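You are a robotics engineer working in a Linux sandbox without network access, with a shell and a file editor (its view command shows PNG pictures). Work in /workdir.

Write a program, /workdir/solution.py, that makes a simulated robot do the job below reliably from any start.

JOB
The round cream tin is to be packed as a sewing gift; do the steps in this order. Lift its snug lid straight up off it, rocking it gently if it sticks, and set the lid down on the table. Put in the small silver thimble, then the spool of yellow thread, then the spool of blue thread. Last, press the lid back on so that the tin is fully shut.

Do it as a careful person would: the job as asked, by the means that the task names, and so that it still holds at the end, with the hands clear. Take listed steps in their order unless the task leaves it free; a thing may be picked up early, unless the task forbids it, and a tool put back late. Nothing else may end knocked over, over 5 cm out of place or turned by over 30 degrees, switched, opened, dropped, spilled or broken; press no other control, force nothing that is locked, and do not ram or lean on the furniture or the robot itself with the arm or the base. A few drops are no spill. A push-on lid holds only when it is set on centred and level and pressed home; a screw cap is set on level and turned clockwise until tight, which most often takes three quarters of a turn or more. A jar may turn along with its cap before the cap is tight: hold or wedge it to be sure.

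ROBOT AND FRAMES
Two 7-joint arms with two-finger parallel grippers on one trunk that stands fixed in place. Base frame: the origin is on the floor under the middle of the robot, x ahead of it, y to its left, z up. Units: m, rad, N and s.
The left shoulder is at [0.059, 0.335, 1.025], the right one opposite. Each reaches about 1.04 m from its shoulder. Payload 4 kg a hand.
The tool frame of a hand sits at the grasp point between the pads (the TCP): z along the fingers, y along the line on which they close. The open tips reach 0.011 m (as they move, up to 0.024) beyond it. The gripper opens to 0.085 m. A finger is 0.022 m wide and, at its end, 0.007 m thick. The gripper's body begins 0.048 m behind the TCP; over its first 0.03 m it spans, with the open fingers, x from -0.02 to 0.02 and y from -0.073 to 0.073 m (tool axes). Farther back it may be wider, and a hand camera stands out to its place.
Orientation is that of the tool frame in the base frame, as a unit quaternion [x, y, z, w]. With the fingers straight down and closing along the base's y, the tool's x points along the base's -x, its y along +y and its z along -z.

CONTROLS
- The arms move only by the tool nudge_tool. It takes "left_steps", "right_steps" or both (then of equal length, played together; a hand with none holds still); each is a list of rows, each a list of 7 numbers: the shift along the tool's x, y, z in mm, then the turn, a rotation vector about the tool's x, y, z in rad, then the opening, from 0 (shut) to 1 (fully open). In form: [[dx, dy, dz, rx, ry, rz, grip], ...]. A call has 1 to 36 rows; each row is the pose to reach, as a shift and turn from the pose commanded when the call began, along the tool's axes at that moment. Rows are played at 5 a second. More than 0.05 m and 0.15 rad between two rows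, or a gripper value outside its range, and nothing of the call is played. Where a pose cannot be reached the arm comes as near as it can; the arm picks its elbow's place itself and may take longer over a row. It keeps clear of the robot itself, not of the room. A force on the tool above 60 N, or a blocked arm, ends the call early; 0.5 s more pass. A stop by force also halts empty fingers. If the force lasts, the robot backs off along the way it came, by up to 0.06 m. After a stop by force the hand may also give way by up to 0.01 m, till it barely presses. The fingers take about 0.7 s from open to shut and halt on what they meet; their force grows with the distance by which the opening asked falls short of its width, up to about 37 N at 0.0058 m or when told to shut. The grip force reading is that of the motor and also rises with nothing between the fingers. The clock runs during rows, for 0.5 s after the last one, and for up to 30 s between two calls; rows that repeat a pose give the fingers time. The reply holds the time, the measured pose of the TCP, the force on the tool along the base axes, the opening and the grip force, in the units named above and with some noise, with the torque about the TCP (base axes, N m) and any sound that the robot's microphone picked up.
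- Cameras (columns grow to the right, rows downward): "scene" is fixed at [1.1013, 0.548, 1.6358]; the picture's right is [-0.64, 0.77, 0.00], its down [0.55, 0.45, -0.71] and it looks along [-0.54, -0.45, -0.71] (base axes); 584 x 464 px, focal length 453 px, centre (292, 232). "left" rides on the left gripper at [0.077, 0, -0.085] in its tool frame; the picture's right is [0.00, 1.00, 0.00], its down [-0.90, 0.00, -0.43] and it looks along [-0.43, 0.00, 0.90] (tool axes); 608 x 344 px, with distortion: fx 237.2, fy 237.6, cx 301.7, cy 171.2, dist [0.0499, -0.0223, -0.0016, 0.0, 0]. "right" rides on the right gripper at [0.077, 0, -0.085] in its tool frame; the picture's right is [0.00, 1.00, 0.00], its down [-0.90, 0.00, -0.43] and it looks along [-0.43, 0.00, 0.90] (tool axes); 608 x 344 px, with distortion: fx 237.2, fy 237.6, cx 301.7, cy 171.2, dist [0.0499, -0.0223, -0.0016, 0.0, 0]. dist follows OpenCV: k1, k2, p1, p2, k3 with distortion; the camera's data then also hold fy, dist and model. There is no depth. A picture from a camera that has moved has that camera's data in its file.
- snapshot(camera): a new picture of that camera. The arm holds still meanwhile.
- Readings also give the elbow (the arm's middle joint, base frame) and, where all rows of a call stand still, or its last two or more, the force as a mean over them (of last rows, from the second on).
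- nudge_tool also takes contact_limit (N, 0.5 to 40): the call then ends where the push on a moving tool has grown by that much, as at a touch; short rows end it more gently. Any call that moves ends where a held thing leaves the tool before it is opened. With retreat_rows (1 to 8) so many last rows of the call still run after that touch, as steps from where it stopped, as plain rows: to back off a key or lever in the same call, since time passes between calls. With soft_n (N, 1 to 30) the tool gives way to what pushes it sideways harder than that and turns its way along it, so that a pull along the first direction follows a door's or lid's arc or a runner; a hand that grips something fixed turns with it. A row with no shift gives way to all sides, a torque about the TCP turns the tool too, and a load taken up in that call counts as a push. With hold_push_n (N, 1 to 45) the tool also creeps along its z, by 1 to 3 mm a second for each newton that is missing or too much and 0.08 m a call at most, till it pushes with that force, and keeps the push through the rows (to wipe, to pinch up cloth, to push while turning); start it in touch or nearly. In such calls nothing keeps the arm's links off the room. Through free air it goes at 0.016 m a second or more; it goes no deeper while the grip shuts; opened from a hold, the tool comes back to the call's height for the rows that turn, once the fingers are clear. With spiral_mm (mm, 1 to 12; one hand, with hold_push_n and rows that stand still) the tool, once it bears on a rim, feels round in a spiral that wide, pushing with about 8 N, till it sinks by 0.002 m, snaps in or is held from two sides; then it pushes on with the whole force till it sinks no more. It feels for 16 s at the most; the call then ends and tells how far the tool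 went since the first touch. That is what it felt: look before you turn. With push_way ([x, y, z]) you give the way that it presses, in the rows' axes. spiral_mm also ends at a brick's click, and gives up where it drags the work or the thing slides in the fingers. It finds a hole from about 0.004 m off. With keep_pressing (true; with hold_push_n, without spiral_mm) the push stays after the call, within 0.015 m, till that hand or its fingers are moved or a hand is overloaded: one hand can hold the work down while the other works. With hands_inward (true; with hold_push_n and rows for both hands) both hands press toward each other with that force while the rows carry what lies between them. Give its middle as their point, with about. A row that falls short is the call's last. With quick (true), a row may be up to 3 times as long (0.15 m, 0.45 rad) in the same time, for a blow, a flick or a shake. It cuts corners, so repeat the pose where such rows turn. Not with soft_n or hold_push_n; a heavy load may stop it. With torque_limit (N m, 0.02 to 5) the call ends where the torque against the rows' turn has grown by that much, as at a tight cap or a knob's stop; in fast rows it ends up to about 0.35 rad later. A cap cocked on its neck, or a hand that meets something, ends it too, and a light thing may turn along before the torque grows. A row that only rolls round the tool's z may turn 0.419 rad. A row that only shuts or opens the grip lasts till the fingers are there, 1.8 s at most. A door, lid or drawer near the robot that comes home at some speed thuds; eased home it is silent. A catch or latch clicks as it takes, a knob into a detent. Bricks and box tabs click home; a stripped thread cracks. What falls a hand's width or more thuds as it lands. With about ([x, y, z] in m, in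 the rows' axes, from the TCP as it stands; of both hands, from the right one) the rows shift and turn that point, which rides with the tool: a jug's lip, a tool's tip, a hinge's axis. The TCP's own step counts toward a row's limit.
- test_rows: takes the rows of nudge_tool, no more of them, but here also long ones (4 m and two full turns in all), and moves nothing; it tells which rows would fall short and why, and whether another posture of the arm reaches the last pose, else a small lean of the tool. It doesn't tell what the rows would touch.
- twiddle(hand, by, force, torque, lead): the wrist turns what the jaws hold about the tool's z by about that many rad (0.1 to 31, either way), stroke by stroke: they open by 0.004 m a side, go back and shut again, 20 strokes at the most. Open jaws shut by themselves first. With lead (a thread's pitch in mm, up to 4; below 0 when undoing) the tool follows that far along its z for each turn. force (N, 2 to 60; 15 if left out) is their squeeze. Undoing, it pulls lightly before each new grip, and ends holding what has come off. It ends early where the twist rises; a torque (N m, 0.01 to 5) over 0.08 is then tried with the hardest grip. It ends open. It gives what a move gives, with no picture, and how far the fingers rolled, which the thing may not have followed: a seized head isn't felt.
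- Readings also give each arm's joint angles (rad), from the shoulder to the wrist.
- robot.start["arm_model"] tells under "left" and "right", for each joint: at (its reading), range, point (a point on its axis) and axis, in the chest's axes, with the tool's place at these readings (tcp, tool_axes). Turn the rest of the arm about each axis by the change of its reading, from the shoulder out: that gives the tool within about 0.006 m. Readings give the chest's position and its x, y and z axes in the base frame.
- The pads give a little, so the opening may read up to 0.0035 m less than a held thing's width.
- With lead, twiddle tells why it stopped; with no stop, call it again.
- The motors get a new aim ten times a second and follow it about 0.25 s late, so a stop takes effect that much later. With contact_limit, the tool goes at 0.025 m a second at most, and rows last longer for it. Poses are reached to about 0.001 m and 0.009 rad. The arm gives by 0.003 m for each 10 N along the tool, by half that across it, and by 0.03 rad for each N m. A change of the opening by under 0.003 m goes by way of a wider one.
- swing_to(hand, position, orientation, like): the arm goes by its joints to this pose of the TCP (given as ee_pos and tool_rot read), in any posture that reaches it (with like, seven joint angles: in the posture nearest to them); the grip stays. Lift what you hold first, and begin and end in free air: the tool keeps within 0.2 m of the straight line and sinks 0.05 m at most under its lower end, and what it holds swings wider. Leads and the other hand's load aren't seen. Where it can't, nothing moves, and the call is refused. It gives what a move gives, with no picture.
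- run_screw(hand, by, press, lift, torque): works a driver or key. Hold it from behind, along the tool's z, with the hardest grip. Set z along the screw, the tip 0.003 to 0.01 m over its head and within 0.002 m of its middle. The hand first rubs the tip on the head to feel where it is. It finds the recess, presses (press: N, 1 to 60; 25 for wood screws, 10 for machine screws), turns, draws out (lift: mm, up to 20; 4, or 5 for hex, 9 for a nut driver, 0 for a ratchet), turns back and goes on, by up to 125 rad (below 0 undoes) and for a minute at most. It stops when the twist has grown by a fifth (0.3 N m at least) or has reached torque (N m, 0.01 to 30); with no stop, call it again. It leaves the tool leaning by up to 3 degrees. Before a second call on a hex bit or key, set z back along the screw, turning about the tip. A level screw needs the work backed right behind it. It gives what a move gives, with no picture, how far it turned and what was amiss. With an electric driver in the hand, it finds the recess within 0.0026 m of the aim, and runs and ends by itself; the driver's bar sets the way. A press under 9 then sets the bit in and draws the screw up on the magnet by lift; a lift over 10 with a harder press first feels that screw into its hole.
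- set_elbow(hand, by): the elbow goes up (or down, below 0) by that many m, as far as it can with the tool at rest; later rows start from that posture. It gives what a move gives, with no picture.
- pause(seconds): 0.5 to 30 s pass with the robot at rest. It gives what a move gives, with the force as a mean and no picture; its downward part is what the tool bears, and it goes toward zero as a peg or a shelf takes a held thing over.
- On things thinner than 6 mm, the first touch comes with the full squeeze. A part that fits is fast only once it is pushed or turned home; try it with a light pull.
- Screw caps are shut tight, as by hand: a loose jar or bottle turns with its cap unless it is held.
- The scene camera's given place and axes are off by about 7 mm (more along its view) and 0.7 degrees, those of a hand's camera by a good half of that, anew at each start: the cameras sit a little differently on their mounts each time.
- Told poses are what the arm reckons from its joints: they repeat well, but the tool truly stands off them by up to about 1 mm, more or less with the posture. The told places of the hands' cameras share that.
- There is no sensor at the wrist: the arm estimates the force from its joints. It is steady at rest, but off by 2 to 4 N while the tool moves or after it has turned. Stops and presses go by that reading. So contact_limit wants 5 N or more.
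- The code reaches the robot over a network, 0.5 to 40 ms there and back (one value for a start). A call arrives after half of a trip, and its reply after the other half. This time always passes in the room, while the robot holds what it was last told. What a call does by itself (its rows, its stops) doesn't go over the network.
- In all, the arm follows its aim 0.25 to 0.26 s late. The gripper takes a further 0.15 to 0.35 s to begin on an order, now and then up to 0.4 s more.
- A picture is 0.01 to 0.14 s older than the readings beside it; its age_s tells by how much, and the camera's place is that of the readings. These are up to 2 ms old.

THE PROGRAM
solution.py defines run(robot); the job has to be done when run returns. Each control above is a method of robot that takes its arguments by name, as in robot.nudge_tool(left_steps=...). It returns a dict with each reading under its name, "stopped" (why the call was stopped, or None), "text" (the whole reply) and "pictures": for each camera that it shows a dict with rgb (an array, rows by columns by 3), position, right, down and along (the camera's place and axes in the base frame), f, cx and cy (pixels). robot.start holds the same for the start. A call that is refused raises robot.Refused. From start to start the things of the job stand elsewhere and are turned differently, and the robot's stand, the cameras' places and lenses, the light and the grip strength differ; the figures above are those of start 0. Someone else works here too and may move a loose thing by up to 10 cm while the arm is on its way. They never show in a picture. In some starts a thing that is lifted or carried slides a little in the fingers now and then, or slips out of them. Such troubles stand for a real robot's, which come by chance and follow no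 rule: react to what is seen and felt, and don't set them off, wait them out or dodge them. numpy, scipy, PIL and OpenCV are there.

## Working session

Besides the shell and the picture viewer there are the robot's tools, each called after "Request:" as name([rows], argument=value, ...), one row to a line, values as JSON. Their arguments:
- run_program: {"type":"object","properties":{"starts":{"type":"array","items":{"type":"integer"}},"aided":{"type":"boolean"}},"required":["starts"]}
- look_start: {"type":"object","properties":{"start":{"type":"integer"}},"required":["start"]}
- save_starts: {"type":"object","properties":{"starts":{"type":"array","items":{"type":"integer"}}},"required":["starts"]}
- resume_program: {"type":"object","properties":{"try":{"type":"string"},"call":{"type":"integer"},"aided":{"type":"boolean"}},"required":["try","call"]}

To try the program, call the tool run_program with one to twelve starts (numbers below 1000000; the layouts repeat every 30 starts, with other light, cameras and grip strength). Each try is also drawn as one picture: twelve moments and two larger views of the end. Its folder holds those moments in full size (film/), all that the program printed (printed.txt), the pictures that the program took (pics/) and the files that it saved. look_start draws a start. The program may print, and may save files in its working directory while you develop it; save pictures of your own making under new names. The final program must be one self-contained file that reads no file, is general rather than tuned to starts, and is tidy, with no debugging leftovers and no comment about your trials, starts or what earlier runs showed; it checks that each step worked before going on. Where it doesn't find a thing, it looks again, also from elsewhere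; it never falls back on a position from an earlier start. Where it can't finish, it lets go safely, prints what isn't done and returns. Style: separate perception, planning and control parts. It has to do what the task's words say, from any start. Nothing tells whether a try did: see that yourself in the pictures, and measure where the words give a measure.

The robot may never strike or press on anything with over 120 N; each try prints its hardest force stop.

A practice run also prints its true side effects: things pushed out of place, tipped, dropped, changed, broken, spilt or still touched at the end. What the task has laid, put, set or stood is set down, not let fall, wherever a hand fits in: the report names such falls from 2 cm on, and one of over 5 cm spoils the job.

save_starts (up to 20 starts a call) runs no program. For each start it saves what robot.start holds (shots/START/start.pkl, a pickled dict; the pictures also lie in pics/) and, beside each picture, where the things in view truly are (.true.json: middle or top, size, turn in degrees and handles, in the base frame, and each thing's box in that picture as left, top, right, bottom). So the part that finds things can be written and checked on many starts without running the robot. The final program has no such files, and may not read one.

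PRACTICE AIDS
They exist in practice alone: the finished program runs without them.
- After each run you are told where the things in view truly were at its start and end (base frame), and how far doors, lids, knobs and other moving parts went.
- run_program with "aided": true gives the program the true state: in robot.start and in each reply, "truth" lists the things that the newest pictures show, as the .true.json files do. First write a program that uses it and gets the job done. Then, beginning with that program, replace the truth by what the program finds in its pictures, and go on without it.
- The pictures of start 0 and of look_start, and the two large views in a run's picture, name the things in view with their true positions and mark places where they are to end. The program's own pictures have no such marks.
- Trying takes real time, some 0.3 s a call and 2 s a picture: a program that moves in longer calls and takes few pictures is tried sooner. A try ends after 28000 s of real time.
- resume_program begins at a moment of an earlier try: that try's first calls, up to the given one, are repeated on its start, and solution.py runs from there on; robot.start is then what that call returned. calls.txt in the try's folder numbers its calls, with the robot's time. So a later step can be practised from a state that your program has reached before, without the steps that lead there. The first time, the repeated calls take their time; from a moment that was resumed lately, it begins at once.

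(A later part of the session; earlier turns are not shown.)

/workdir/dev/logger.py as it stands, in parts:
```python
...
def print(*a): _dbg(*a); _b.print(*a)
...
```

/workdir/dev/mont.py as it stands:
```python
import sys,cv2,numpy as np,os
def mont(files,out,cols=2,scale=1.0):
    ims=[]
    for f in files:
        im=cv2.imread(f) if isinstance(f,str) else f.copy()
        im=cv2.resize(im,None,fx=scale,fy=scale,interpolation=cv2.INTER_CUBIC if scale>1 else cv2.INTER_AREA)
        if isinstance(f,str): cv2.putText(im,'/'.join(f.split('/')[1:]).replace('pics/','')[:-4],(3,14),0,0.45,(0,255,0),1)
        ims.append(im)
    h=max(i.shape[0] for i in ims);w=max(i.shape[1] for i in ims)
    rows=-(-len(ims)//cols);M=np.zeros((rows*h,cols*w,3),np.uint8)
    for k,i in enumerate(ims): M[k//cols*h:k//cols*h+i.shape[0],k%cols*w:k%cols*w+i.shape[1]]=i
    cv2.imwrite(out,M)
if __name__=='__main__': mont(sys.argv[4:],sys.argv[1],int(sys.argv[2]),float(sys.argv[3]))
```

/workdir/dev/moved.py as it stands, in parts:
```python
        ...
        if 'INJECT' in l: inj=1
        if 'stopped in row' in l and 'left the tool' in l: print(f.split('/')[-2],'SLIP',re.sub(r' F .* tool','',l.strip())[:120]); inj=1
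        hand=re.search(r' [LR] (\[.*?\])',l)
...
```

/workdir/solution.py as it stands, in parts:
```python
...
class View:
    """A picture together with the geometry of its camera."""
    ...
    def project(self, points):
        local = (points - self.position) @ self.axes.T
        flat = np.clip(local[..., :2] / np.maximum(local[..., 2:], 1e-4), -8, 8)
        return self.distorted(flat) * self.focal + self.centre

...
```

```bash
cd /workdir; cat > dev/tins.py <<'EOF'
# montage of the last look into the open tin of each run (final builds: found from the camera's place)
import sys,glob,json,cv2,numpy as np
sys.path.insert(0,'/workdir'); sys.path.insert(0,'/workdir/dev')
import solution as S
from mont import mont
ims=[]
for d in sorted(sum([glob.glob('/workdir/runs/%s*'%a) for a in sys.argv[2:]],[])):
    for f in sorted(glob.glob(d+'/pics/*t.png'))[::-1]:
        p=json.load(open(f[:-4]+'.json')); p['rgb']=cv2.imread(f)[...,::-1]
        v=S.View(p); best=None
        if not 0.98<v.position[2]<1.07: continue
        for y in(-.05,0,.05):
            c=np.array([.64,y,S.TIN_RIM_Z]); px=v.project(c)
            if abs(px[0]-304)<25 and abs(px[1]-150)<70: best=px
        if best is None: continue
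        x,y=best.astype(int); im=cv2.imread(f)
        if np.median(im[y-60:y+30,x-60:x+60])>150: continue
        crop=cv2.resize(im[max(y-135,0):y+75,x-110:x+110],(308,294),interpolation=cv2.INTER_CUBIC)
        crop=(255*(crop/255.)**0.75).astype(np.uint8)
        cv2.putText(crop,d.split('start')[-1],(3,16),0,0.6,(0,255,0),2); ims.append(crop); break
    else: print('none',d)
mont(ims,sys.argv[1],5)
EOF
python dev/tins.py v/tins.png 024 025
```

```text
(no output)
```

View /workdir/v/tins.png

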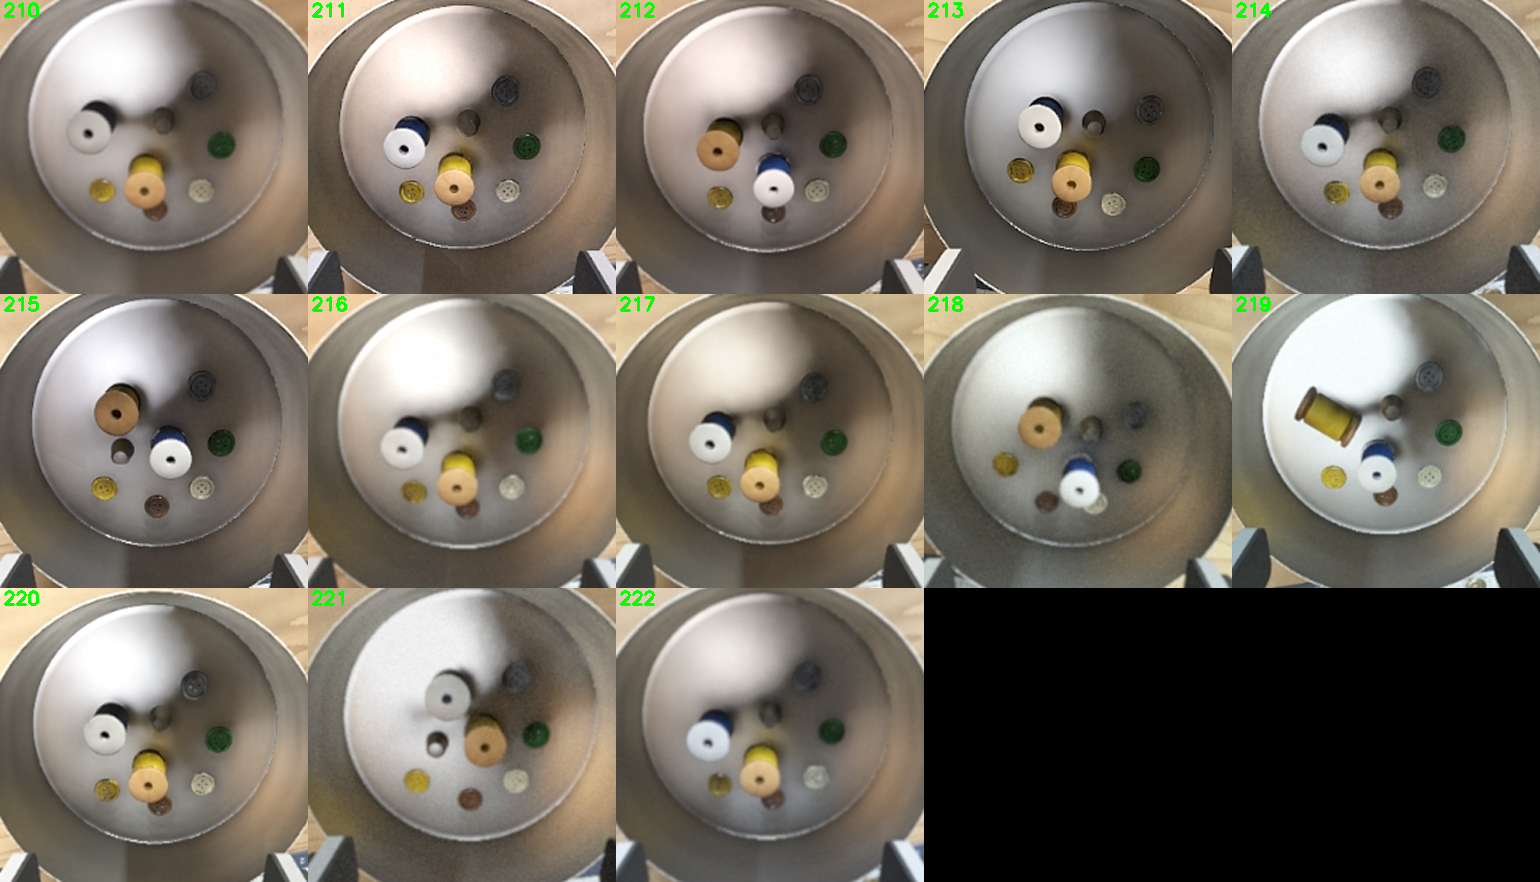

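```bash
cd /workdir; for r in 018_start111 008_start2 008_start21 008_start5 008_start3; do echo == $r; tail -12 runs/$r/trace.txt | grep -v snap\ [0-9] | cut -c1-250; done; echo; for d in runs/023* runs/017*; do grep -E 'set_fingers<seat_lid|feel<press_lid|feel<seat_lid' $d/trace.txt | tail -3 | sed -E 's/^ *#[0-9]+ +[0-9.]+ +//; s/<close_tin//; s/q7 [-0-9.]+//; s/stopped in row//' | cut -c1-140; done | head -60
```

```text
== 018_start111
held lid c[0.6912, -0.0466, 0.8878] s[-0.005, -0.009] sup1.00 [-0.2322  0.7671] [ -0.0673   0.1174 -22.1595]
  #133 210.4  feel<seat_lid<close_tin L [0.6886, -0.0473, 0.9008] F [0.7, 0.2, -0.5] o 0.0211 q7 2.74    lid[0.691, -0.048, 0.873]/1 button[0.746, -0.058, 0.786]/0
  #134 211.6  set_fingers<seat_lid<close_tin L [0.6887, -0.0474, 0.901] F [-0.3, -0.2, 0.9] o 0.0357 q7 2.74    lid[0.69, -0.049, 0.869]/0
  #135 214.3  feel<press_lid<close_tin L [0.6887, -0.046, 0.8945] F [0.3, 0.9, 1.7] o 0.036 q7 2.73 stopped in row 10 (left hand): TOUCH ['heard: snap'] 
  #136 215.6  move<press_lid<close_tin L [0.6885, -0.0459, 0.9031] F [1.4, 0.7, -0.6] o 0.0357 q7 2.735   
  #137 216.9  move<rise<press_lid L [0.6882, -0.0458, 0.9294] F [1.5, 0.5, -0.9] o 0.0357 q7 2.756   
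  #138 219.0  move<look_down_on<look_at_lid L [0.6888, -0.0454, 0.9548] F [1.3, 1.7, -1.0] o 0.0853 q7 2.796   
ring lid c[0.6905, -0.0463, 0.8662] s[-0.008, -0.016] sup1.00
  #140 221.9  move<stand_by<withdraw L [0.5681, 0.264, 1.0631] F [-0.7, -0.2, -0.5] o 0.0853 q7 2.723   
The tin is packed and shut.
== 008_start2
off [-0.00031463  0.00068668  0.        ] [{'name': 'lid', 'centre': [0.64, 0.001, 0.903], 'size': [0.202, 0.202, 0.034], 'yaw': -90.0, 'tilt': 0, 'foot_top_z': [0.886, 0.921], 'handles': [[0.64, 0.001, 0.916]]}]
  #111 120.0  move L [0.6406, -0.0, 0.916] F [-1.4, -1.3, -8.7] o 0.0203 q7 2.752    lid[0.64, 0.0, 0.889]/0
  #112 122.1  feel L [0.641, -0.0003, 0.896] F [-0.6, 2.0, 1.8] o 0.0203 q7 2.744    lid[0.64, 0.0, 0.869]/0
  #114 123.3  set_fingers L [0.641, -0.0003, 0.8951] F [0.0, 1.3, -0.5] o 0.0364 q7 2.744  ['heard: snap'] 
  #115 125.4  feel L [0.6408, -0.0008, 0.8933] F [-0.4, 0.8, -0.3] o 0.0353 q7 2.744 stopped in row 8 (left hand): TOUCH  
  #117 126.9  move L [0.6399, -0.0008, 0.9534] F [-0.1, -0.6, -3.7] o 0.0353 q7 2.773   
SOUNDS ['heard: pop', 'heard: snap']
== 008_start21
off [ 0.00069853 -0.00040174  0.        ] [{'name': 'lid', 'centre': [0.689, -0.051, 0.901], 'size': [0.202, 0.202, 0.034], 'yaw': -90.0, 'tilt': 3, 'foot_top_z': [0.878, 0.925], 'handles': [[0.689, -0.051, 0.914]]}]
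  #111 124.0  move L [0.6859, -0.0492, 0.9175] F [1.1, -0.3, -7.3] o 0.0205 q7 2.845    lid[0.688, -0.051, 0.888]/3
  #112 126.1  feel L [0.6867, -0.0494, 0.8988] F [2.4, -0.2, 1.1] o 0.0205 q7 2.84    lid[0.689, -0.05, 0.87]/1
  #114 127.7  set_fingers L [0.6865, -0.0494, 0.8985] F [-0.5, 1.0, -1.6] o 0.0363 q7 2.838    lid[0.69, -0.05, 0.869]/0
  #115 130.0  feel L [0.6857, -0.0494, 0.8953] F [-1.1, -0.1, 2.5] o 0.0363 q7 2.834 stopped in row 9 (left hand): TOUCH ['heard: snap'] 
  #117 131.6  move L [0.6876, -0.0491, 0.956] F [0.2, -0.8, 0.8] o 0.0363 q7 2.852   
SOUNDS ['heard: pop', 'heard: snap']
== 008_start5
off [0.00066938 0.00027487 0.        ] [{'name': 'lid', 'centre': [0.64, 0.05, 0.904], 'size': [0.202, 0.202, 0.034], 'yaw': -91.0, 'tilt': 0, 'foot_top_z': [0.887, 0.921], 'handles': [[0.64, 0.05, 0.916]]}]
  #111 121.3  move L [0.6391, 0.0501, 0.9169] F [-2.1, -0.6, -3.3] o 0.0209 q7 2.723    lid[0.64, 0.05, 0.89]/0
  #112 123.4  feel L [0.6394, 0.0501, 0.8961] F [0.7, -1.3, -1.9] o 0.0209 q7 2.714    lid[0.64, 0.05, 0.869]/0
  #114 124.5  set_fingers L [0.6394, 0.0501, 0.8962] F [0.3, -1.2, -0.5] o 0.036 q7 2.716  ['heard: snap'] 
  #115 126.6  feel L [0.639, 0.0502, 0.8933] F [-0.7, 1.2, 2.5] o 0.0357 q7 2.714 stopped in row 8 (left hand): TOUCH  
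  #117 128.2  move L [0.639, 0.0496, 0.9542] F [-0.8, 0.8, -0.4] o 0.036 q7 2.738   
SOUNDS ['heard: pop', 'heard: snap']
== 008_start3
off [0.00168592 0.00031734 0.        ] [{'name': 'lid', 'centre': [0.641, -0.05, 0.904], 'size': [0.202, 0.202, 0.034], 'yaw': -90.0, 'tilt': 0, 'foot_top_z': [0.886, 0.922], 'handles': [[0.641, -0.05, 0.916]]}]
  #111 115.4  move R [0.6379, -0.0504, 0.9159] F [2.1, -2.2, -2.7] o 0.0207 q7 2.609    lid[0.639, -0.05, 0.889]/0
  #112 117.5  feel R [0.6382, -0.0504, 0.8958] F [-0.5, 1.5, 0.7] o 0.0207 q7 2.599    lid[0.64, -0.05, 0.869]/0
  #114 118.6  set_fingers R [0.6382, -0.0504, 0.896] F [-2.2, 0.1, 0.7] o 0.0365 q7 2.599   
  #115 120.8  feel R [0.6379, -0.0502, 0.8927] F [0.2, 0.3, 2.5] o 0.0333 q7 2.594 stopped in row 8 (right hand): TOUCH ['heard: snap'] 
  #117 122.3  move R [0.6376, -0.0508, 0.9532] F [0.6, 0.2, 0.9] o 0.0359 q7 2.635   
SOUNDS ['heard: pop', 'heard: snap']

feel<seat_lid L [0.6414, 0.0493, 0.8981] F [0.0, 1.2, -0.8] o 0.0206     lid[0.641, 0.05, 0.872]/0
set_fingers<seat_lid L [0.6415, 0.0493, 0.8983] F [1.0, 0.5, 0.7] o 0.0357     lid[0.64, 0.05, 0.869]/0
feel<press_lid L [0.6416, 0.0489, 0.8926] F [-1.0, -0.2, 2.7] o 0.0357   10 (left hand): TOUCH ['heard: snap'] 
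feel<seat_lid L [0.6418, -0.0014, 0.8996] F [0.3, 1.8, -2.2] o 0.0211     lid[0.641, -0.001, 0.872]/2
set_fingers<seat_lid L [0.6416, -0.0016, 0.9] F [0.8, 2.4, 0.0] o 0.0359     spool[0.657, -0.009, 0.805]/0 lid[0.64, 0.0, 0.869]/0
feel<press_lid L [0.6418, -0.0016, 0.8927] F [0.7, -0.8, 3.6] o 0.0359   11 (left hand): TOUCH ['heard: snap']  spool[0.622, -0.037, 0.805]/
feel<seat_lid L [0.6402, 0.0504, 0.898] F [-0.1, -0.6, -1.2] o 0.0208     lid[0.641, 0.051, 0.872]/1
set_fingers<seat_lid L [0.6404, 0.0507, 0.8987] F [-0.5, -1.0, -0.3] o 0.0355     lid[0.64, 0.05, 0.869]/0
feel<press_lid L [0.6403, 0.0503, 0.8921] F [0.4, 0.5, 2.7] o 0.0355   9 (left hand): TOUCH ['heard: snap'] 
feel<seat_lid L [0.6405, 0.0496, 0.8992] F [-2.5, -1.1, -3.1] o 0.0207     lid[0.641, 0.05, 0.872]/0
set_fingers<seat_lid L [0.6407, 0.0492, 0.8993] F [-2.4, 0.4, -2.2] o 0.0359     spool[0.632, 0.069, 0.805]/0 lid[0.64, 0.05, 0.869]/0
feel<press_lid L [0.6407, 0.0487, 0.8925] F [-1.0, 0.9, 3.4] o 0.0359   9 (left hand): TOUCH ['heard: snap'] 
feel<seat_lid R [0.6351, -0.0015, 0.9002] F [-0.5, -0.4, -1.3] o 0.0212     lid[0.64, 0.0, 0.871]/0
set_fingers<seat_lid R [0.6351, -0.0015, 0.9009] F [-1.5, -1.3, -0.8] o 0.0356     lid[0.64, 0.0, 0.869]/0
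feel<press_lid R [0.6368, -0.0014, 0.8924] F [-0.5, -0.5, 4.4] o 0.0356   10 (right hand): TOUCH ['heard: snap'] 
feel<seat_lid R [0.4898, 0.0496, 0.8979] F [1.1, 1.2, 0.6] o 0.0203     lid[0.491, 0.05, 0.872]/0
set_fingers<seat_lid R [0.4898, 0.0505, 0.898] F [2.2, -1.6, 0.2] o 0.0364     lid[0.49, 0.05, 0.869]/0
feel<press_lid R [0.489, 0.0515, 0.8929] F [-2.2, 2.3, 3.1] o 0.0312   8 (right hand): TOUCH ['heard: snap'] 
feel<seat_lid L [0.6406, 0.1004, 0.9036] F [0.6, 0.6, -0.3] o 0.0208     lid[0.641, 0.1, 0.873]/1
set_fingers<seat_lid L [0.6406, 0.1003, 0.9037] F [0.1, 0.6, 0.7] o 0.0359     lid[0.64, 0.1, 0.869]/0
feel<press_lid L [0.6406, 0.0999, 0.8931] F [-1.7, 0.6, 1.2] o 0.0359   11 (left hand): TOUCH ['heard: snap'] 
feel<seat_lid L [0.6382, 0.0502, 0.8976] F [-1.9, 1.1, -0.1] o 0.0208     lid[0.64, 0.05, 0.872]/0
set_fingers<seat_lid L [0.6382, 0.0502, 0.898] F [-1.9, 1.1, 1.4] o 0.0356     lid[0.64, 0.05, 0.869]/0
feel<press_lid L [0.6383, 0.0494, 0.8924] F [0.1, 0.3, 3.1] o 0.0356   9 (left hand): TOUCH ['heard: snap'] 
feel<seat_lid L [0.6397, 0.0004, 0.9003] F [0.9, 0.3, -1.1] o 0.0204     lid[0.64, -0.001, 0.872]/0
set_fingers<seat_lid L [0.6398, 0.0004, 0.9005] F [0.5, -0.2, 0.3] o 0.0364     lid[0.64, 0.0, 0.869]/0
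feel<press_lid L [0.6401, 0.0002, 0.892] F [0.0, 1.2, 1.2] o 0.0364   11 (left hand): TOUCH ['heard: snap'] 
feel<seat_lid L [0.6402, 0.0498, 0.8991] F [-0.9, 0.0, -0.8] o 0.0208     lid[0.641, 0.05, 0.873]/0
set_fingers<seat_lid L [0.6403, 0.0499, 0.9005] F [-1.3, 1.7, 0.7] o 0.0355     lid[0.64, 0.05, 0.869]/0
feel<press_lid L [0.6402, 0.0496, 0.8922] F [-0.8, 0.7, 0.9] o 0.0355   11 (left hand): TOUCH ['heard: snap'] 
feel<seat_lid L [0.6864, -0.0501, 0.9015] F [-0.1, -0.7, -0.1] o 0.0212     lid[0.691, -0.051, 0.873]/0
set_fingers<seat_lid L [0.6864, -0.0501, 0.9016] F [0.2, -0.6, 0.8] o 0.036     lid[0.69, -0.05, 0.869]/0
feel<press_lid L [0.686, -0.0498, 0.8937] F [-1.1, -0.7, 1.9] o 0.036   11 (left hand): TOUCH ['heard: snap'] 
feel<seat_lid R [0.6898, -0.1501, 0.9] F [0.5, 0.4, -3.6] o 0.0211     lid[0.691, -0.15, 0.873]/0
set_fingers<seat_lid R [0.6898, -0.15, 0.9001] F [1.4, -1.2, -2.6] o 0.0365     lid[0.69, -0.15, 0.869]/0
feel<press_lid R [0.6898, -0.1499, 0.8926] F [-1.6, -0.4, 3.6] o 0.0355   9 (right hand): TOUCH ['heard: snap'] 
feel<seat_lid L [0.4398, 0.101, 0.8982] F [-0.2, -0.4, -2.0] o 0.0212     lid[0.44, 0.101, 0.872]/0
set_fingers<seat_lid L [0.4397, 0.1009, 0.8989] F [0.6, -0.3, -0.1] o 0.0356     lid[0.44, 0.1, 0.869]/0
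feel<press_lid L [0.4398, 0.1003, 0.8923] F [0.4, -0.6, 1.1] o 0.036   8 (left hand): TOUCH ['heard: snap'] 
feel<seat_lid L [0.6379, -0.049, 0.9014] F [-0.3, 1.0, -3.0] o 0.0204     lid[0.64, -0.05, 0.873]/1
set_fingers<seat_lid L [0.6381, -0.049, 0.9015] F [0.9, 0.7, -0.9] o 0.036     lid[0.64, -0.05, 0.869]/0
feel<press_lid L [0.6375, -0.0494, 0.8927] F [-2.4, 0.5, 3.2] o 0.036   10 (left hand): TOUCH ['heard: snap'] 
feel<seat_lid R [0.44, 0.0006, 0.8977] F [-1.6, -2.0, -0.4] o 0.0207     lid[0.44, 0.001, 0.871]/0
set_fingers<seat_lid R [0.4399, 0.0008, 0.8984] F [-1.5, -0.9, 0.1] o 0.0357     lid[0.44, 0.0, 0.869]/0
feel<press_lid R [0.4399, 0.001, 0.8923] F [0.5, 1.0, 2.7] o 0.0357   8 (right hand): TOUCH ['heard: snap'] 
feel<seat_lid L [0.6395, 0.0499, 0.8983] F [-0.8, -1.7, -2.0] o 0.0207     lid[0.641, 0.05, 0.872]/0
set_fingers<seat_lid L [0.6392, 0.049, 0.8987] F [0.7, -2.1, -0.3] o 0.0356     lid[0.64, 0.05, 0.869]/0
feel<press_lid L [0.6394, 0.0495, 0.8926] F [0.5, 0.8, 2.5] o 0.0361   9 (left hand): TOUCH ['heard: snap']  spool[0.659, 0.04, 0.805]/0
feel<seat_lid R [0.6399, 0.0013, 0.8969] F [-1.3, 0.5, 2.6] o 0.0203     lid[0.64, 0.001, 0.871]/0
set_fingers<seat_lid R [0.6395, 0.0012, 0.8982] F [-0.3, -1.3, 1.7] o 0.0359     lid[0.64, 0.001, 0.869]/0
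feel<press_lid R [0.6399, 0.0007, 0.8919] F [-1.1, 0.4, 3.8] o 0.0359   9 (right hand): TOUCH ['heard: snap']  lid[0.639, 0.001, 0.868]/0
feel<seat_lid R [0.4894, 0.0485, 0.8987] F [0.1, 0.1, -0.9] o 0.0208     lid[0.491, 0.049, 0.872]/0
set_fingers<seat_lid R [0.4894, 0.0485, 0.899] F [0.7, -0.6, 0.3] o 0.0357     lid[0.49, 0.05, 0.869]/0
feel<press_lid R [0.4897, 0.049, 0.8923] F [-0.5, -1.0, 1.7] o 0.0357   9 (right hand): TOUCH ['heard: snap'] 
feel<seat_lid L [0.6378, 0.0995, 0.8981] F [1.0, -0.1, -0.2] o 0.0207     lid[0.64, 0.099, 0.872]/0
set_fingers<seat_lid L [0.6378, 0.0995, 0.8983] F [0.7, -0.3, 0.3] o 0.0365     lid[0.64, 0.099, 0.869]/0
feel<press_lid L [0.638, 0.0991, 0.8924] F [-0.2, -0.2, 2.9] o 0.0344   9 (left hand): TOUCH ['heard: snap'] 
feel<seat_lid R [0.69, -0.1503, 0.9019] F [-0.2, 0.3, 0.8] o 0.0203     lid[0.69, -0.151, 0.873]/3
set_fingers<seat_lid R [0.6897, -0.1505, 0.9006] F [-0.2, 0.9, -0.4] o 0.036     lid[0.69, -0.15, 0.869]/0
feel<press_lid R [0.6898, -0.1498, 0.8923] F [-2.8, -1.8, 3.0] o 0.036   10 (right hand): TOUCH ['heard: snap'] 
```

Request:
run_program(starts=[223,224,225,226,227,228,229,230,231,232,233,234])

```text
start 223: the program ran to its end; ended at 185 s after 109 calls; force stops 0; side effects: none; picture: runs/026_start223/film.png
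truly, at the start (base frame, m): button tin middle [0.64, 0.05, 0.822], turned -90.0 degrees; thimble middle [0.594, 0.476, 0.791], turned -167.0 degrees; thread spool middle [0.616, -0.091, 0.801], turned -32.0 degrees; thread spool middle [0.554, -0.124, 0.801], turned -42.0 degrees; lid middle [0.64, 0.05, 0.868], turned -90.0 degrees
truly, at the end (base frame, m): button tin middle [0.64, 0.05, 0.822], turned -90.0 degrees; lid middle [0.64, 0.05, 0.868], turned -90.0 degrees; white dish middle [0.84, 0.31, 0.79], turned -90.0 degrees
The tin is packed and shut.

start 224: the program ran to its end; ended at 208 s after 113 calls; force stops 0; side effects: none; picture: runs/026_start224/film.png
truly, at the start (base frame, m): button tin middle [0.64, 0.05, 0.822], turned -90.0 degrees; thimble middle [0.64, 0.216, 0.791], turned 103.0 degrees; thread spool middle [0.652, -0.322, 0.801], turned 112.0 degrees; thread spool middle [0.513, -0.339, 0.801], turned -82.0 degrees; lid middle [0.64, 0.05, 0.868], turned -90.0 degrees
truly, at the end (base frame, m): button tin middle [0.64, 0.05, 0.822], turned -90.0 degrees; lid middle [0.64, 0.05, 0.868], turned -90.0 degrees; white dish middle [0.84, 0.31, 0.79], turned -90.0 degrees
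truly, parts that move: chain-nose pliers grip turns from 17 (shut) to 0 (open) degrees: 17 at the start, 17 to 17 on the way, 17 at the end; chain-nose pliers grip turns from 17 (shut) to 0 (open) degrees: 17 at the start, 17 to 17 on the way, 17 at the end; chain-nose pliers grip turns from 21 (shut) to 0 (open) degrees: 20.8 at the start, 20.8 to 20.8 on the way, 20.8 at the end
Setback in 'put in the yellow spool': it slipped from the fingers.
The tin is packed and shut.

start 225: the program ran to its end; ended at 201 s after 112 calls; force stops 0; side effects: none; picture: runs/026_start225/film.png
truly, at the start (base frame, m): button tin middle [0.64, 0.0, 0.822], turned -90.0 degrees; thimble middle [0.585, 0.29, 0.791], turned 10.0 degrees; thread spool middle [0.7, -0.273, 0.801], turned 31.0 degrees; thread spool middle [0.723, -0.358, 0.801], turned 108.0 degrees; lid middle [0.64, 0.0, 0.868], turned -90.0 degrees
truly, at the end (base frame, m): button tin middle [0.64, 0.0, 0.822], turned -90.0 degrees; thimble middle [0.621, 0.009, 0.795], turned 105.0 degrees; thread spool middle [0.659, -0.009, 0.805], turned -9.0 degrees; thread spool middle [0.623, -0.037, 0.805], turned 3.0 degrees; lid middle [0.64, 0.0, 0.868], turned -90.0 degrees; button middle [0.685, 0.03, 0.786], turned -57.0 degrees; white dish middle [0.84, 0.26, 0.79], turned -90.0 degrees
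truly, parts that move: chain-nose pliers grip turns from 21 (shut) to 0 (open) degrees: 20.8 at the start, 20.8 to 20.8 on the way, 20.8 at the end; chain-nose pliers grip turns from 17 (shut) to 0 (open) degrees: 17 at the start, 17 to 17 on the way, 17 at the end; chain-nose pliers grip turns from 21 (shut) to 0 (open) degrees: 20.8 at the start, 20.8 to 20.8 on the way, 20.8 at the end; chain-nose pliers grip turns from 17 (shut) to 0 (open) degrees: 17 at the start, 17 to 17 on the way, 17 at the end
Setback in 'put in the yellow spool': it is not where it was seen.
The tin is packed and shut.

start 226: the program ran to its end; ended at 188 s after 112 calls; force stops 0; side effects: none; picture: runs/026_start226/film.png
truly, at the start (base frame, m): button tin middle [0.49, 0.05, 0.822], turned -90.0 degrees; thimble middle [0.425, 0.392, 0.791], turned 133.0 degrees; thread spool middle [0.547, -0.111, 0.801], turned -19.0 degrees; thread spool middle [0.472, -0.412, 0.801], turned -54.0 degrees; lid middle [0.49, 0.05, 0.868], turned -90.0 degrees; spare crest button middle [0.665, 0.11, 0.785], turned 40.0 degrees; spare crest button middle [0.68, 0.15, 0.785], turned -70.0 degrees; white dish middle [0.69, 0.31, 0.79], turned -90.0 degrees; spare crest button middle [0.735, 0.16, 0.785], turned -150.0 degrees
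truly, at the end (base frame, m): button tin middle [0.49, 0.05, 0.822], turned -90.0 degrees; thimble middle [0.47, 0.062, 0.795], turned -134.0 degrees; thread spool middle [0.508, 0.058, 0.805], turned -17.0 degrees; lid middle [0.49, 0.05, 0.868], turned -91.0 degrees; white dish middle [0.69, 0.31, 0.79], turned -90.0 degrees; button middle [0.535, 0.08, 0.786], turned -57.0 degrees
truly, parts that move: chain-nose pliers grip turns from 17 (shut) to 0 (open) degrees: 17 at the start, 17 to 17 on the way, 17 at the end; chain-nose pliers grip turns from 21 (shut) to 0 (open) degrees: 20.8 at the start, 20.8 to 20.8 on the way, 20.8 at the end
Setback in 'press the lid on': it slipped from the fingers.
The tin is packed and shut.

start 227: the program ran to its end; ended at 176 s after 99 calls; force stops 0; side effects: none; picture: runs/026_start227/film.png
truly, at the start (base frame, m): button tin middle [0.64, 0.1, 0.822], turned -90.0 degrees; thimble middle [0.608, 0.322, 0.791], turned 163.0 degrees; thread spool middle [0.584, -0.333, 0.801], turned 83.0 degrees; thread spool middle [0.701, -0.035, 0.801], turned -79.0 degrees; lid middle [0.64, 0.1, 0.868], turned -90.0 degrees
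truly, at the end (base frame, m): button tin middle [0.64, 0.1, 0.822], turned -90.0 degrees; lid middle [0.64, 0.1, 0.868], turned -90.0 degrees; white dish middle [0.84, 0.36, 0.79], turned -90.0 degrees
The tin is packed and shut.

start 228: the program ran to its end; ended at 185 s after 99 calls; force stops 0; side effects: none; picture: runs/026_start228/film.png
truly, at the start (base frame, m): button tin middle [0.64, 0.05, 0.822], turned -90.0 degrees; thimble middle [0.526, 0.183, 0.791], turned 29.0 degrees; thread spool middle [0.598, -0.089, 0.801], turned 121.0 degrees; thread spool middle [0.718, -0.257, 0.801], turned -107.0 degrees; lid middle [0.64, 0.05, 0.868], turned -90.0 degrees
truly, at the end (base frame, m): button tin middle [0.64, 0.05, 0.822], turned -90.0 degrees; lid middle [0.64, 0.05, 0.868], turned -90.0 degrees; white dish middle [0.84, 0.31, 0.79], turned -90.0 degrees
truly, parts that move: chain-nose pliers grip turns from 17 (shut) to 0 (open) degrees: 17 at the start, 17 to 17 on the way, 17 at the end; chain-nose pliers grip turns from 21 (shut) to 0 (open) degrees: 20.8 at the start, 20.8 to 20.8 on the way, 20.8 at the end; chain-nose pliers grip turns from 21 (shut) to 0 (open) degrees: 20.8 at the start, 20.8 to 20.8 on the way, 20.8 at the end; chain-nose pliers grip turns from 17 (shut) to 0 (open) degrees: 17 at the start, 17 to 17 on the way, 17 at the end
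The tin is packed and shut.

start 229: the program ran to its end; ended at 179 s after 102 calls; force stops 0; side effects: none; picture: runs/026_start229/film.png
truly, at the start (base frame, m): button tin middle [0.64, 0.0, 0.822], turned -90.0 degrees; thimble middle [0.584, 0.385, 0.791], turned 161.0 degrees; thread spool middle [0.715, -0.39, 0.801], turned -99.0 degrees; thread spool middle [0.535, -0.408, 0.801], turned -49.0 degrees; lid middle [0.64, 0.0, 0.868], turned -90.0 degrees
truly, at the end (base frame, m): button tin middle [0.64, 0.0, 0.822], turned -90.0 degrees; thimble middle [0.621, 0.008, 0.795], turned -101.0 degrees; thread spool middle [0.659, -0.009, 0.805], turned -111.0 degrees; thread spool middle [0.621, -0.037, 0.805], turned -147.0 degrees; lid middle [0.64, 0.0, 0.868], turned -90.0 degrees; white dish middle [0.84, 0.26, 0.79], turned -90.0 degrees; button middle [0.685, 0.03, 0.786], turned -57.0 degrees
truly, parts that move: chain-nose pliers grip turns from 17 (shut) to 0 (open) degrees: 17 at the start, 17 to 17 on the way, 17 at the end; chain-nose pliers grip turns from 21 (shut) to 0 (open) degrees: 20.8 at the start, 20.8 to 20.8 on the way, 20.8 at the end; chain-nose pliers grip turns from 17 (shut) to 0 (open) degrees: 17 at the start, 17 to 17 on the way, 17 at the end; chain-nose pliers grip turns from 21 (shut) to 0 (open) degrees: 20.8 at the start, 20.8 to 20.8 on the way, 20.8 at the end
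The tin is packed and shut.

start 230: the program ran to its end; ended at 378 s after 222 calls; force stops 0; side effects: thread spool on the floor; picture: runs/026_start230/film.png
truly, at the start (base frame, m): button tin middle [0.64, 0.05, 0.822], turned -90.0 degrees; thimble middle [0.547, 0.342, 0.791], turned -133.0 degrees; thread spool middle [0.514, -0.328, 0.801], turned 110.0 degrees; thread spool middle [0.739, -0.225, 0.801], turned -32.0 degrees; lid middle [0.64, 0.05, 0.868], turned -90.0 degrees
truly, at the end (base frame, m): button tin middle [0.64, 0.05, 0.822], turned -90.0 degrees; thimble middle [0.639, 0.024, 0.795], turned -28.0 degrees; thread spool middle [0.739, -0.225, 0.801], turned -32.0 degrees; lid middle [0.682, 0.443, 0.797], turned -54.0 degrees; button middle [0.605, 0.09, 0.786], turned 42.0 degrees; button middle [0.65, 0.1, 0.786], turned -90.0 degrees; white dish middle [0.84, 0.31, 0.79], turned -90.0 degrees; button middle [0.685, 0.08, 0.786], turned -57.0 degrees; button middle [0.695, 0.04, 0.786], turned -24.0 degrees
Setback in 'put in the yellow spool': it slipped from the fingers.
Setback in 'put in the yellow spool': not in sight: yellow spool.
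Setback in 'put in the yellow spool': not in sight: yellow spool.
Setback in 'put in the yellow spool': not in sight: yellow spool.
Setback in 'put in the yellow spool': not in sight: yellow spool.
Setback in 'put in the yellow spool': not in sight: yellow spool.
Setback in 'put in the yellow spool': not in sight: yellow spool.
Not done: put in the yellow spool, put in the blue spool, press the lid on.

start 231: the program ran to its end; ended at 177 s after 103 calls; force stops 0; side effects: none; picture: runs/026_start231/film.png
truly, at the start (base frame, m): button tin middle [0.69, -0.05, 0.822], turned -90.0 degrees; thimble middle [0.751, 0.4, 0.791], turned 1.0 degrees; thread spool middle [0.715, -0.229, 0.801], turned 101.0 degrees; thread spool middle [0.683, -0.399, 0.801], turned 98.0 degrees; lid middle [0.69, -0.05, 0.868], turned -90.0 degrees
truly, at the end (base frame, m): button tin middle [0.69, -0.05, 0.822], turned -90.0 degrees; lid middle [0.69, -0.05, 0.868], turned -90.0 degrees; white dish middle [0.89, 0.21, 0.79], turned -90.0 degrees
truly, parts that move: chain-nose pliers grip turns from 21 (shut) to 0 (open) degrees: 20.8 at the start, 20.8 to 20.8 on the way, 20.8 at the end
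The tin is packed and shut.

start 232: the program ran to its end; ended at 189 s after 102 calls; force stops 0; side effects: none; picture: runs/026_start232/film.png
truly, at the start (base frame, m): button tin middle [0.69, -0.15, 0.822], turned -90.0 degrees; thimble middle [0.639, 0.311, 0.791], turned -89.0 degrees; thread spool middle [0.679, -0.308, 0.801], turned 13.0 degrees; thread spool middle [0.736, -0.303, 0.801], turned 147.0 degrees; lid middle [0.69, -0.15, 0.868], turned -90.0 degrees
truly, at the end (base frame, m): button tin middle [0.69, -0.15, 0.822], turned -90.0 degrees; thimble middle [0.691, -0.176, 0.795], turned 24.0 degrees; thread spool middle [0.653, -0.161, 0.805], turned 146.0 degrees; thread spool middle [0.698, -0.142, 0.805], turned 71.0 degrees; lid middle [0.69, -0.15, 0.868], turned -90.0 degrees; white dish middle [0.89, 0.11, 0.79], turned -90.0 degrees; button middle [0.735, -0.12, 0.786], turned -57.0 degrees
truly, parts that move: chain-nose pliers grip turns from 17 (shut) to 0 (open) degrees: 17 at the start, 17 to 17 on the way, 17 at the end; chain-nose pliers grip turns from 21 (shut) to 0 (open) degrees: 20.8 at the start, 20.8 to 20.8 on the way, 20.8 at the end
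The tin is packed and shut.

start 233: the program ran to its end; ended at 180 s after 107 calls; force stops 0; side effects: none; picture: runs/026_start233/film.png
truly, at the start (base frame, m): button tin middle [0.44, 0.1, 0.822], turned -90.0 degrees; thimble middle [0.522, 0.243, 0.791], turned 28.0 degrees; thread spool middle [0.335, -0.081, 0.801], turned 10.0 degrees; thread spool middle [0.372, -0.286, 0.801], turned -55.0 degrees; lid middle [0.44, 0.1, 0.868], turned -90.0 degrees; spare crest button middle [0.615, 0.16, 0.785], turned 40.0 degrees; spare crest button middle [0.63, 0.2, 0.785], turned -70.0 degrees; white dish middle [0.64, 0.36, 0.79], turned -90.0 degrees; spare crest button middle [0.685, 0.21, 0.785], turned -150.0 degrees
truly, at the end (base frame, m): button tin middle [0.44, 0.1, 0.822], turned -90.0 degrees; lid middle [0.44, 0.1, 0.868], turned -92.0 degrees; white dish middle [0.64, 0.36, 0.79], turned -90.0 degrees
The tin is packed and shut.

start 234: the program ran to its end; ended at 170 s after 97 calls; force stops 0; side effects: none; picture: runs/026_start234/film.png
truly, at the start (base frame, m): button tin middle [0.64, -0.05, 0.822], turned -90.0 degrees; thimble middle [0.708, 0.172, 0.791], turned 40.0 degrees; thread spool middle [0.572, -0.365, 0.801], turned -125.0 degrees; thread spool middle [0.529, -0.458, 0.801], turned -100.0 degrees; lid middle [0.64, -0.05, 0.868], turned -90.0 degrees
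truly, at the end (base frame, m): button tin middle [0.64, -0.05, 0.822], turned -90.0 degrees; thread spool middle [0.549, -0.349, 0.794], turned 166.0 degrees; lid middle [0.64, -0.05, 0.868], turned -88.0 degrees; white dish middle [0.84, 0.21, 0.79], turned -90.0 degrees
truly, parts that move: chain-nose pliers grip turns from 17 (shut) to 0 (open) degrees: 17 at the start, 17 to 17 on the way, 17 at the end
Setback in 'put in the yellow spool': it slipped from the fingers.
The tin is packed and shut.
```

View /workdir/runs/026_start234/film.png

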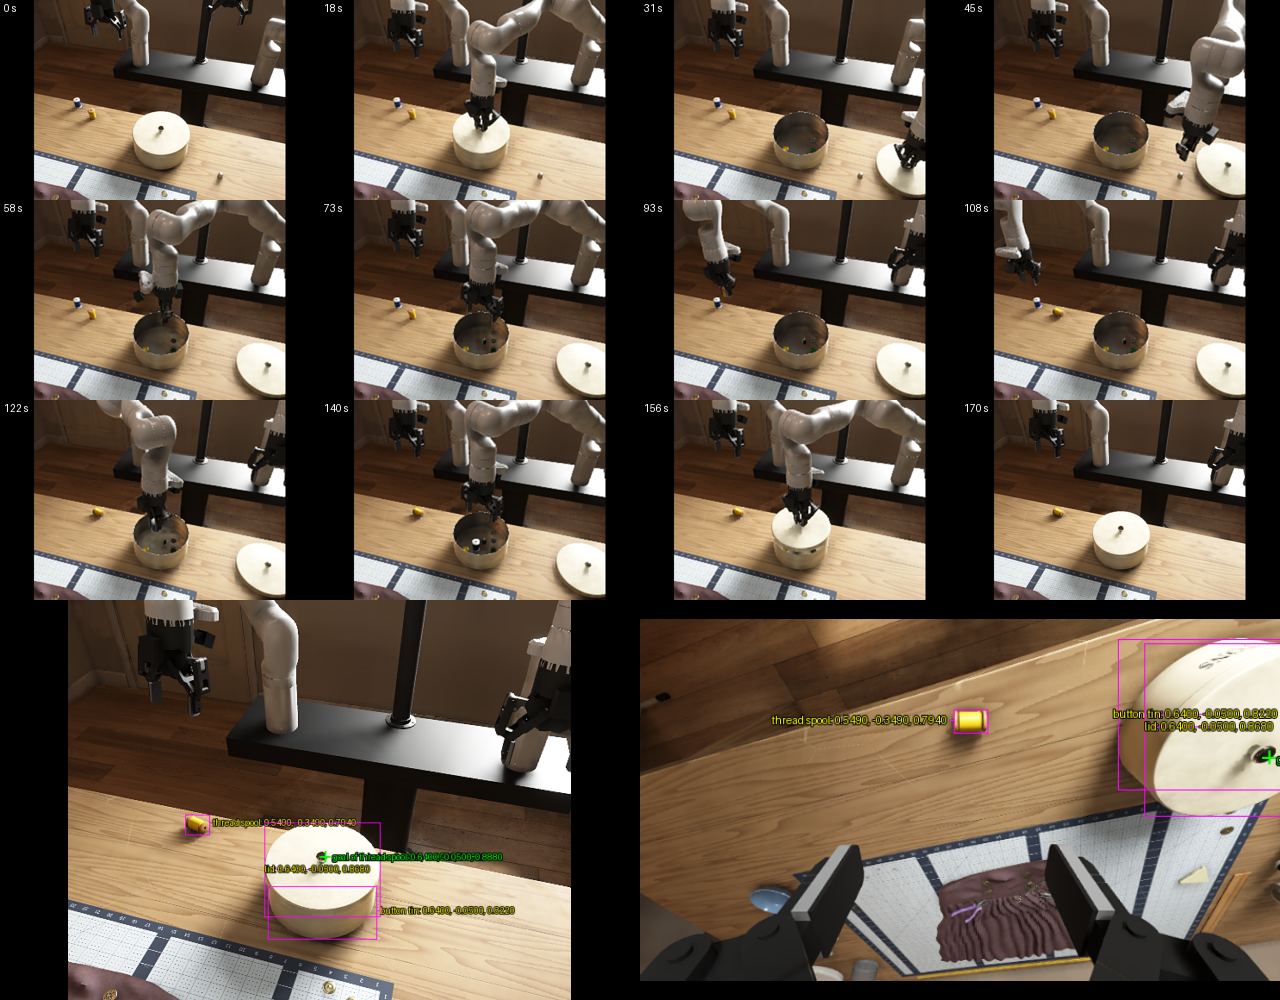

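```bash
cd /workdir; for s in 234 230; do ls runs/026_start$s/pics/*.png | xargs -n1 basename | head -36 | tr '\n' ' '; echo; sed -n 40,66p runs/026_start$s/calls.txt | tr '\n' ';'; echo; done; cat dev/t_new.py; cat dev/moved.py
```

```text
000_left.png 000_right.png 000_scene.png 003_left.png 004_right.png 007_left.png 008_right.png 010_left.png 015_right.png 026_left.png 029_left.png 031_left.png 035_left.png 042_left.png 050_left.png 054_right.png 056_right.png 060_right.png 069_right.png 071_right.png 075_right.png 082_right.png 089_right.png 093_left.png 094_right.png 096_left.png 098_left.png 104_right.png 105_left.png 108_left.png 110_left.png 118_left.png 
40 73.1 s snapshot;41 76.1 s nudge_tool;42 78.8 s nudge_tool;43 78.8 s snapshot;44 81.6 s nudge_tool;45 81.6 s snapshot;46 83.7 s nudge_tool;47 87.2 s nudge_tool;48 87.2 s snapshot;49 89.7 s nudge_tool;50 91.0 s nudge_tool;51 92.9 s nudge_tool;52 95.1 s nudge_tool;53 96.4 s nudge_tool;54 98.7 s nudge_tool;55 98.8 s snapshot;56 102.3 s nudge_tool;57 102.3 s snapshot;58 107.8 s nudge_tool;59 111.3 s nudge_tool;60 111.3 s snapshot;61 113.7 s nudge_tool;62 115.2 s nudge_tool;63 117.1 s nudge_tool;64 122.2 s nudge_tool;65 122.2 s snapshot;66 125.0 s nudge_tool;
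000_left.png 000_right.png 000_scene.png 003_left.png 004_right.png 007_left.png 008_right.png 010_left.png 015_right.png 026_left.png 029_left.png 031_left.png 035_left.png 042_left.png 050_left.png 054_right.png 056_right.png 060_right.png 069_right.png 072_left.png 073_right.png 075_left.png 079_right.png 082_left.png 086_right.png 090_left.png 093_right.png 097_left.png 101_right.png 103_right.png 105_left.png 106_right.png 109_left.png 112_right.png 116_left.png 119_right.png 
40 72.7 s snapshot;41 75.7 s nudge_tool;42 78.7 s nudge_tool;43 78.7 s snapshot;44 81.9 s nudge_tool;45 81.9 s snapshot;46 87.9 s nudge_tool;47 91.4 s nudge_tool;48 91.4 s snapshot;49 93.9 s nudge_tool;50 95.0 s nudge_tool;51 97.0 s nudge_tool;52 100.6 s nudge_tool;53 101.9 s nudge_tool;54 105.9 s nudge_tool;55 105.9 s snapshot;56 109.0 s nudge_tool;57 109.0 s snapshot;58 109.0 s snapshot;59 111.9 s nudge_tool;60 111.9 s snapshot;61 114.3 s nudge_tool;62 116.2 s nudge_tool;63 116.3 s snapshot;64 118.4 s nudge_tool;65 120.3 s nudge_tool;66 120.3 s snapshot;
import sys; sys.path.insert(0,'dev')
from data import *
globals().update(src())
rows=[]
for d in sorted(sum([glob.glob('runs/%s*'%a) for a in sys.argv[1:]],[])):
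    last={}
    for s in load_run(d):
        if 'look_into_tin' not in s.tag or not s.T('button tin'): continue
        tin=np.array(s.T('button tin')[0]['centre']); v=s.view
        rim=sight_ring(v,TIN_RING,Circle(at_height(tin,TIN_RIM_Z)))
        if rim is None: print('no rim',s.name); continue
        look=TinLook(s.cam,v,rim)
        inside={n:[t['centre'] for t in s.T(n) if flat_distance(t['centre'],tin)<0.095] for n in('thimble','thread spool')}
        if s.cam in last:
            b,bi=last[s.cam]
            for kind in (THIMBLE,YELLOW_SPOOL):
                n='thimble' if kind==THIMBLE else 'thread spool'
                new=[c for c in inside[n] if all(flat_distance(c,o)>0.01 for o in bi[n])]
                if len(new)>1 or (kind!=THIMBLE and len(inside["thimble"])>len(bi["thimble"])): continue
                if kind==THIMBLE and len(inside['thread spool'])>len(bi['thread spool']): continue
                got=[]; src.g['_dbg']=lambda *a:got.extend(a[2]) if a[0]=='newcomer' else None
                sight_newcomer(kind,b,look)
                T=max([g.score for g in got if new and flat_distance(g.item.foot,new[0])<0.01],default=0) if new else None
                F=max([g.score for g in got if not new or flat_distance(g.item.foot,new[0])>0.035],default=0)
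                rows.append((kind.name,T,F,s.name))
        last[s.cam]=(look,inside)
for k in('thimble','yellow spool'):
    print(k,'true',[(round(float(r[1]),2),r[3]) for r in sorted([r for r in rows if r[0]==k and r[1] is not None],key=lambda r:r[1])[:6]])
    print(k,'false',[(round(float(r[2]),2),r[3]) for r in sorted([r for r in rows if r[0]==k],key=lambda r:-r[2])[:6]])
    print(k,'false, none new',[(round(float(r[2]),2),r[3]) for r in sorted([r for r in rows if r[0]==k and r[1] is None],key=lambda r:-r[2])[:6]],sum(r[0]==k and r[1] is None for r in rows))
import sys,re,glob,numpy as np
for f in sorted(sum([glob.glob('/workdir/runs/%s*/trace.txt'%a) for a in sys.argv[1:]],[])):
    seen={}; inj=0
    for l in open(f):
        if 'INJECT' in l: inj=1
        if 'stopped in row' in l and 'left the tool' in l: print(f.split('/')[-2],'SLIP',re.sub(r' F .* tool','',l.strip())[:120]); inj=1
        hand=re.search(r' [LR] (\[.*?\])',l)
        for n,c,t in re.findall(r' (\w+)(\[[-0-9., ]+\])/(\d+)',l):
            c=np.array(eval(c)); old=seen.setdefault(n,[])
            if old and n!='button' and not inj and c[2]<.83 and min(np.hypot(*(c-o)[:2]) for o in old)>.012 and not re.search('put_down|survey|overviews|stand_by',l) and not(n=='spool' and (len(old)<2 or c[0]>seen['tin'][0][0]+.2)): print(f.split('/')[-2],'MOVED',n,c,re.sub(r' F .*','',l.strip())[:80])
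            old.append(c)xargs: basename: terminated by signal 13
```

```bash
cd /workdir; P=runs/026_start234/pics; Q=runs/026_start230/pics; python dev/mont.py v/a234.png 2 1.0 $P/054_right.png $P/069_right.png $Q/056_right.png $Q/060_right.png $Q/069_right.png $Q/073_right.png; cat dev/data.py
```

```text
import json,glob,os,pickle,sys,numpy as np,cv2
sys.path.insert(0,'/workdir/dev')
from mont import mont
def src():
    g={'_dbg':lambda *a:None}
    exec(compile(''.join(open(f).read() for f in sorted(glob.glob('/workdir/src/[0-3]*.py'))),'/workdir/all.py','exec'),g)
    open('/workdir/all.py','w').write(''.join(open(f).read() for f in sorted(glob.glob('/workdir/src/[0-3]*.py'))))
    src.g=g
    return {k:v for k,v in g.items() if not k.startswith('__')}
def pic(f):
    p=json.load(open(f[:-4]+'.json')); p['rgb']=cv2.imread(f)[:,:,::-1].copy(); return p
class Shot:
    def __init__(s,f,cam,truth,reading,tag='',k=0):
        s.f,s.cam,s.truth,s.reading,s.tag,s.k=f,cam,truth or [],reading,tag,k
        s.name=f.split('/')[-3].replace('start','')+'/'+f.split('/')[-1][:-4]
    @property
    def pic(s): return pic(s.f)
    @property
    def opening(s): return s.reading.get(s.cam+'_opening')
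    @property
    def tool(s): g=src.g; return g['Tool'](np.array(s.reading[s.cam+'_ee_pos']),g['Rotation'].from_quat(s.reading[s.cam+'_tool_rot']),s.opening)
    @property
    def view(s):
        g=src.g
        if s.cam=='scene': return g['View'](s.pic)
        if s.first.f not in MOUNT: MOUNT[s.first.f]=g['find_mount_error'](s.first.pic,s.first.tool)[1]
        return g['hand_view'](s.pic,s.tool,MOUNT[s.first.f])
    def T(s,n): return [t for t in s.truth if t['name']==n]
MOUNT={}
def link(out):
    for s in out: s.first=[u for u in out if u.cam==s.cam][0]
    return out
def load_run(d):
    log=json.load(open(d+'/log.json')); fs=sorted(glob.glob(d+'/pics/*.png'))
    out=[Shot(f,f[:-4].split('_')[-1],log[0]['truth'],log[0]['reading'],'start',0) for f in fs[:3]]
    out+=[Shot(f,e['cam'],e['truth'],e['reading'],e['tag'],k+1) for k,(f,e) in enumerate(zip(fs[3:],log[1:]))]
    return link(out)
def load_shot(n):
    d=f'/workdir/shots/{n}'; r=pickle.load(open(d+'/start.pkl','rb')); r.pop('pictures')
    tr=[]
    for c in('scene','left','right'):
        for t in json.load(open(f'{d}/pics/000_{c}.true.json'))['things']:
            if not any(u['centre']==t['centre'] for u in tr): tr.append(t)
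    return link([Shot(f'{d}/pics/000_{c}.png',c,tr,r,'start') for c in('left','right','scene')])
RUNS=[d for d in sorted(glob.glob('/workdir/runs/00[789]*')) if os.path.exists(d+'/log.json') and len(glob.glob(d+'/pics/*.png'))>20]
def bgr(v): return np.ascontiguousarray(np.clip(v.rgb,0,255).astype(np.uint8)[:,:,::-1])
def crop(im,c,half,scale,label=None):
    M=np.array([[scale,0,(half-c[0])*scale],[0,scale,(half-c[1])*scale]],float)
    o=cv2.warpAffine(im,M,(int(2*half*scale),)*2,flags=cv2.INTER_CUBIC)
    if label: cv2.putText(o,label,(2,11),0,0.38,(0,255,0),1)
    return o,(lambda p:(np.asarray(p)*scale+M[:,2]))
def dots(im,px,col=(0,0,255),r=1):
    for p in np.reshape(px,(-1,2)):
        if np.all(np.abs(p)<5000): cv2.circle(im,(int(round(p[0]*16)),int(round(p[1]*16))),r*16,col,-1,cv2.LINE_AA,4)
```

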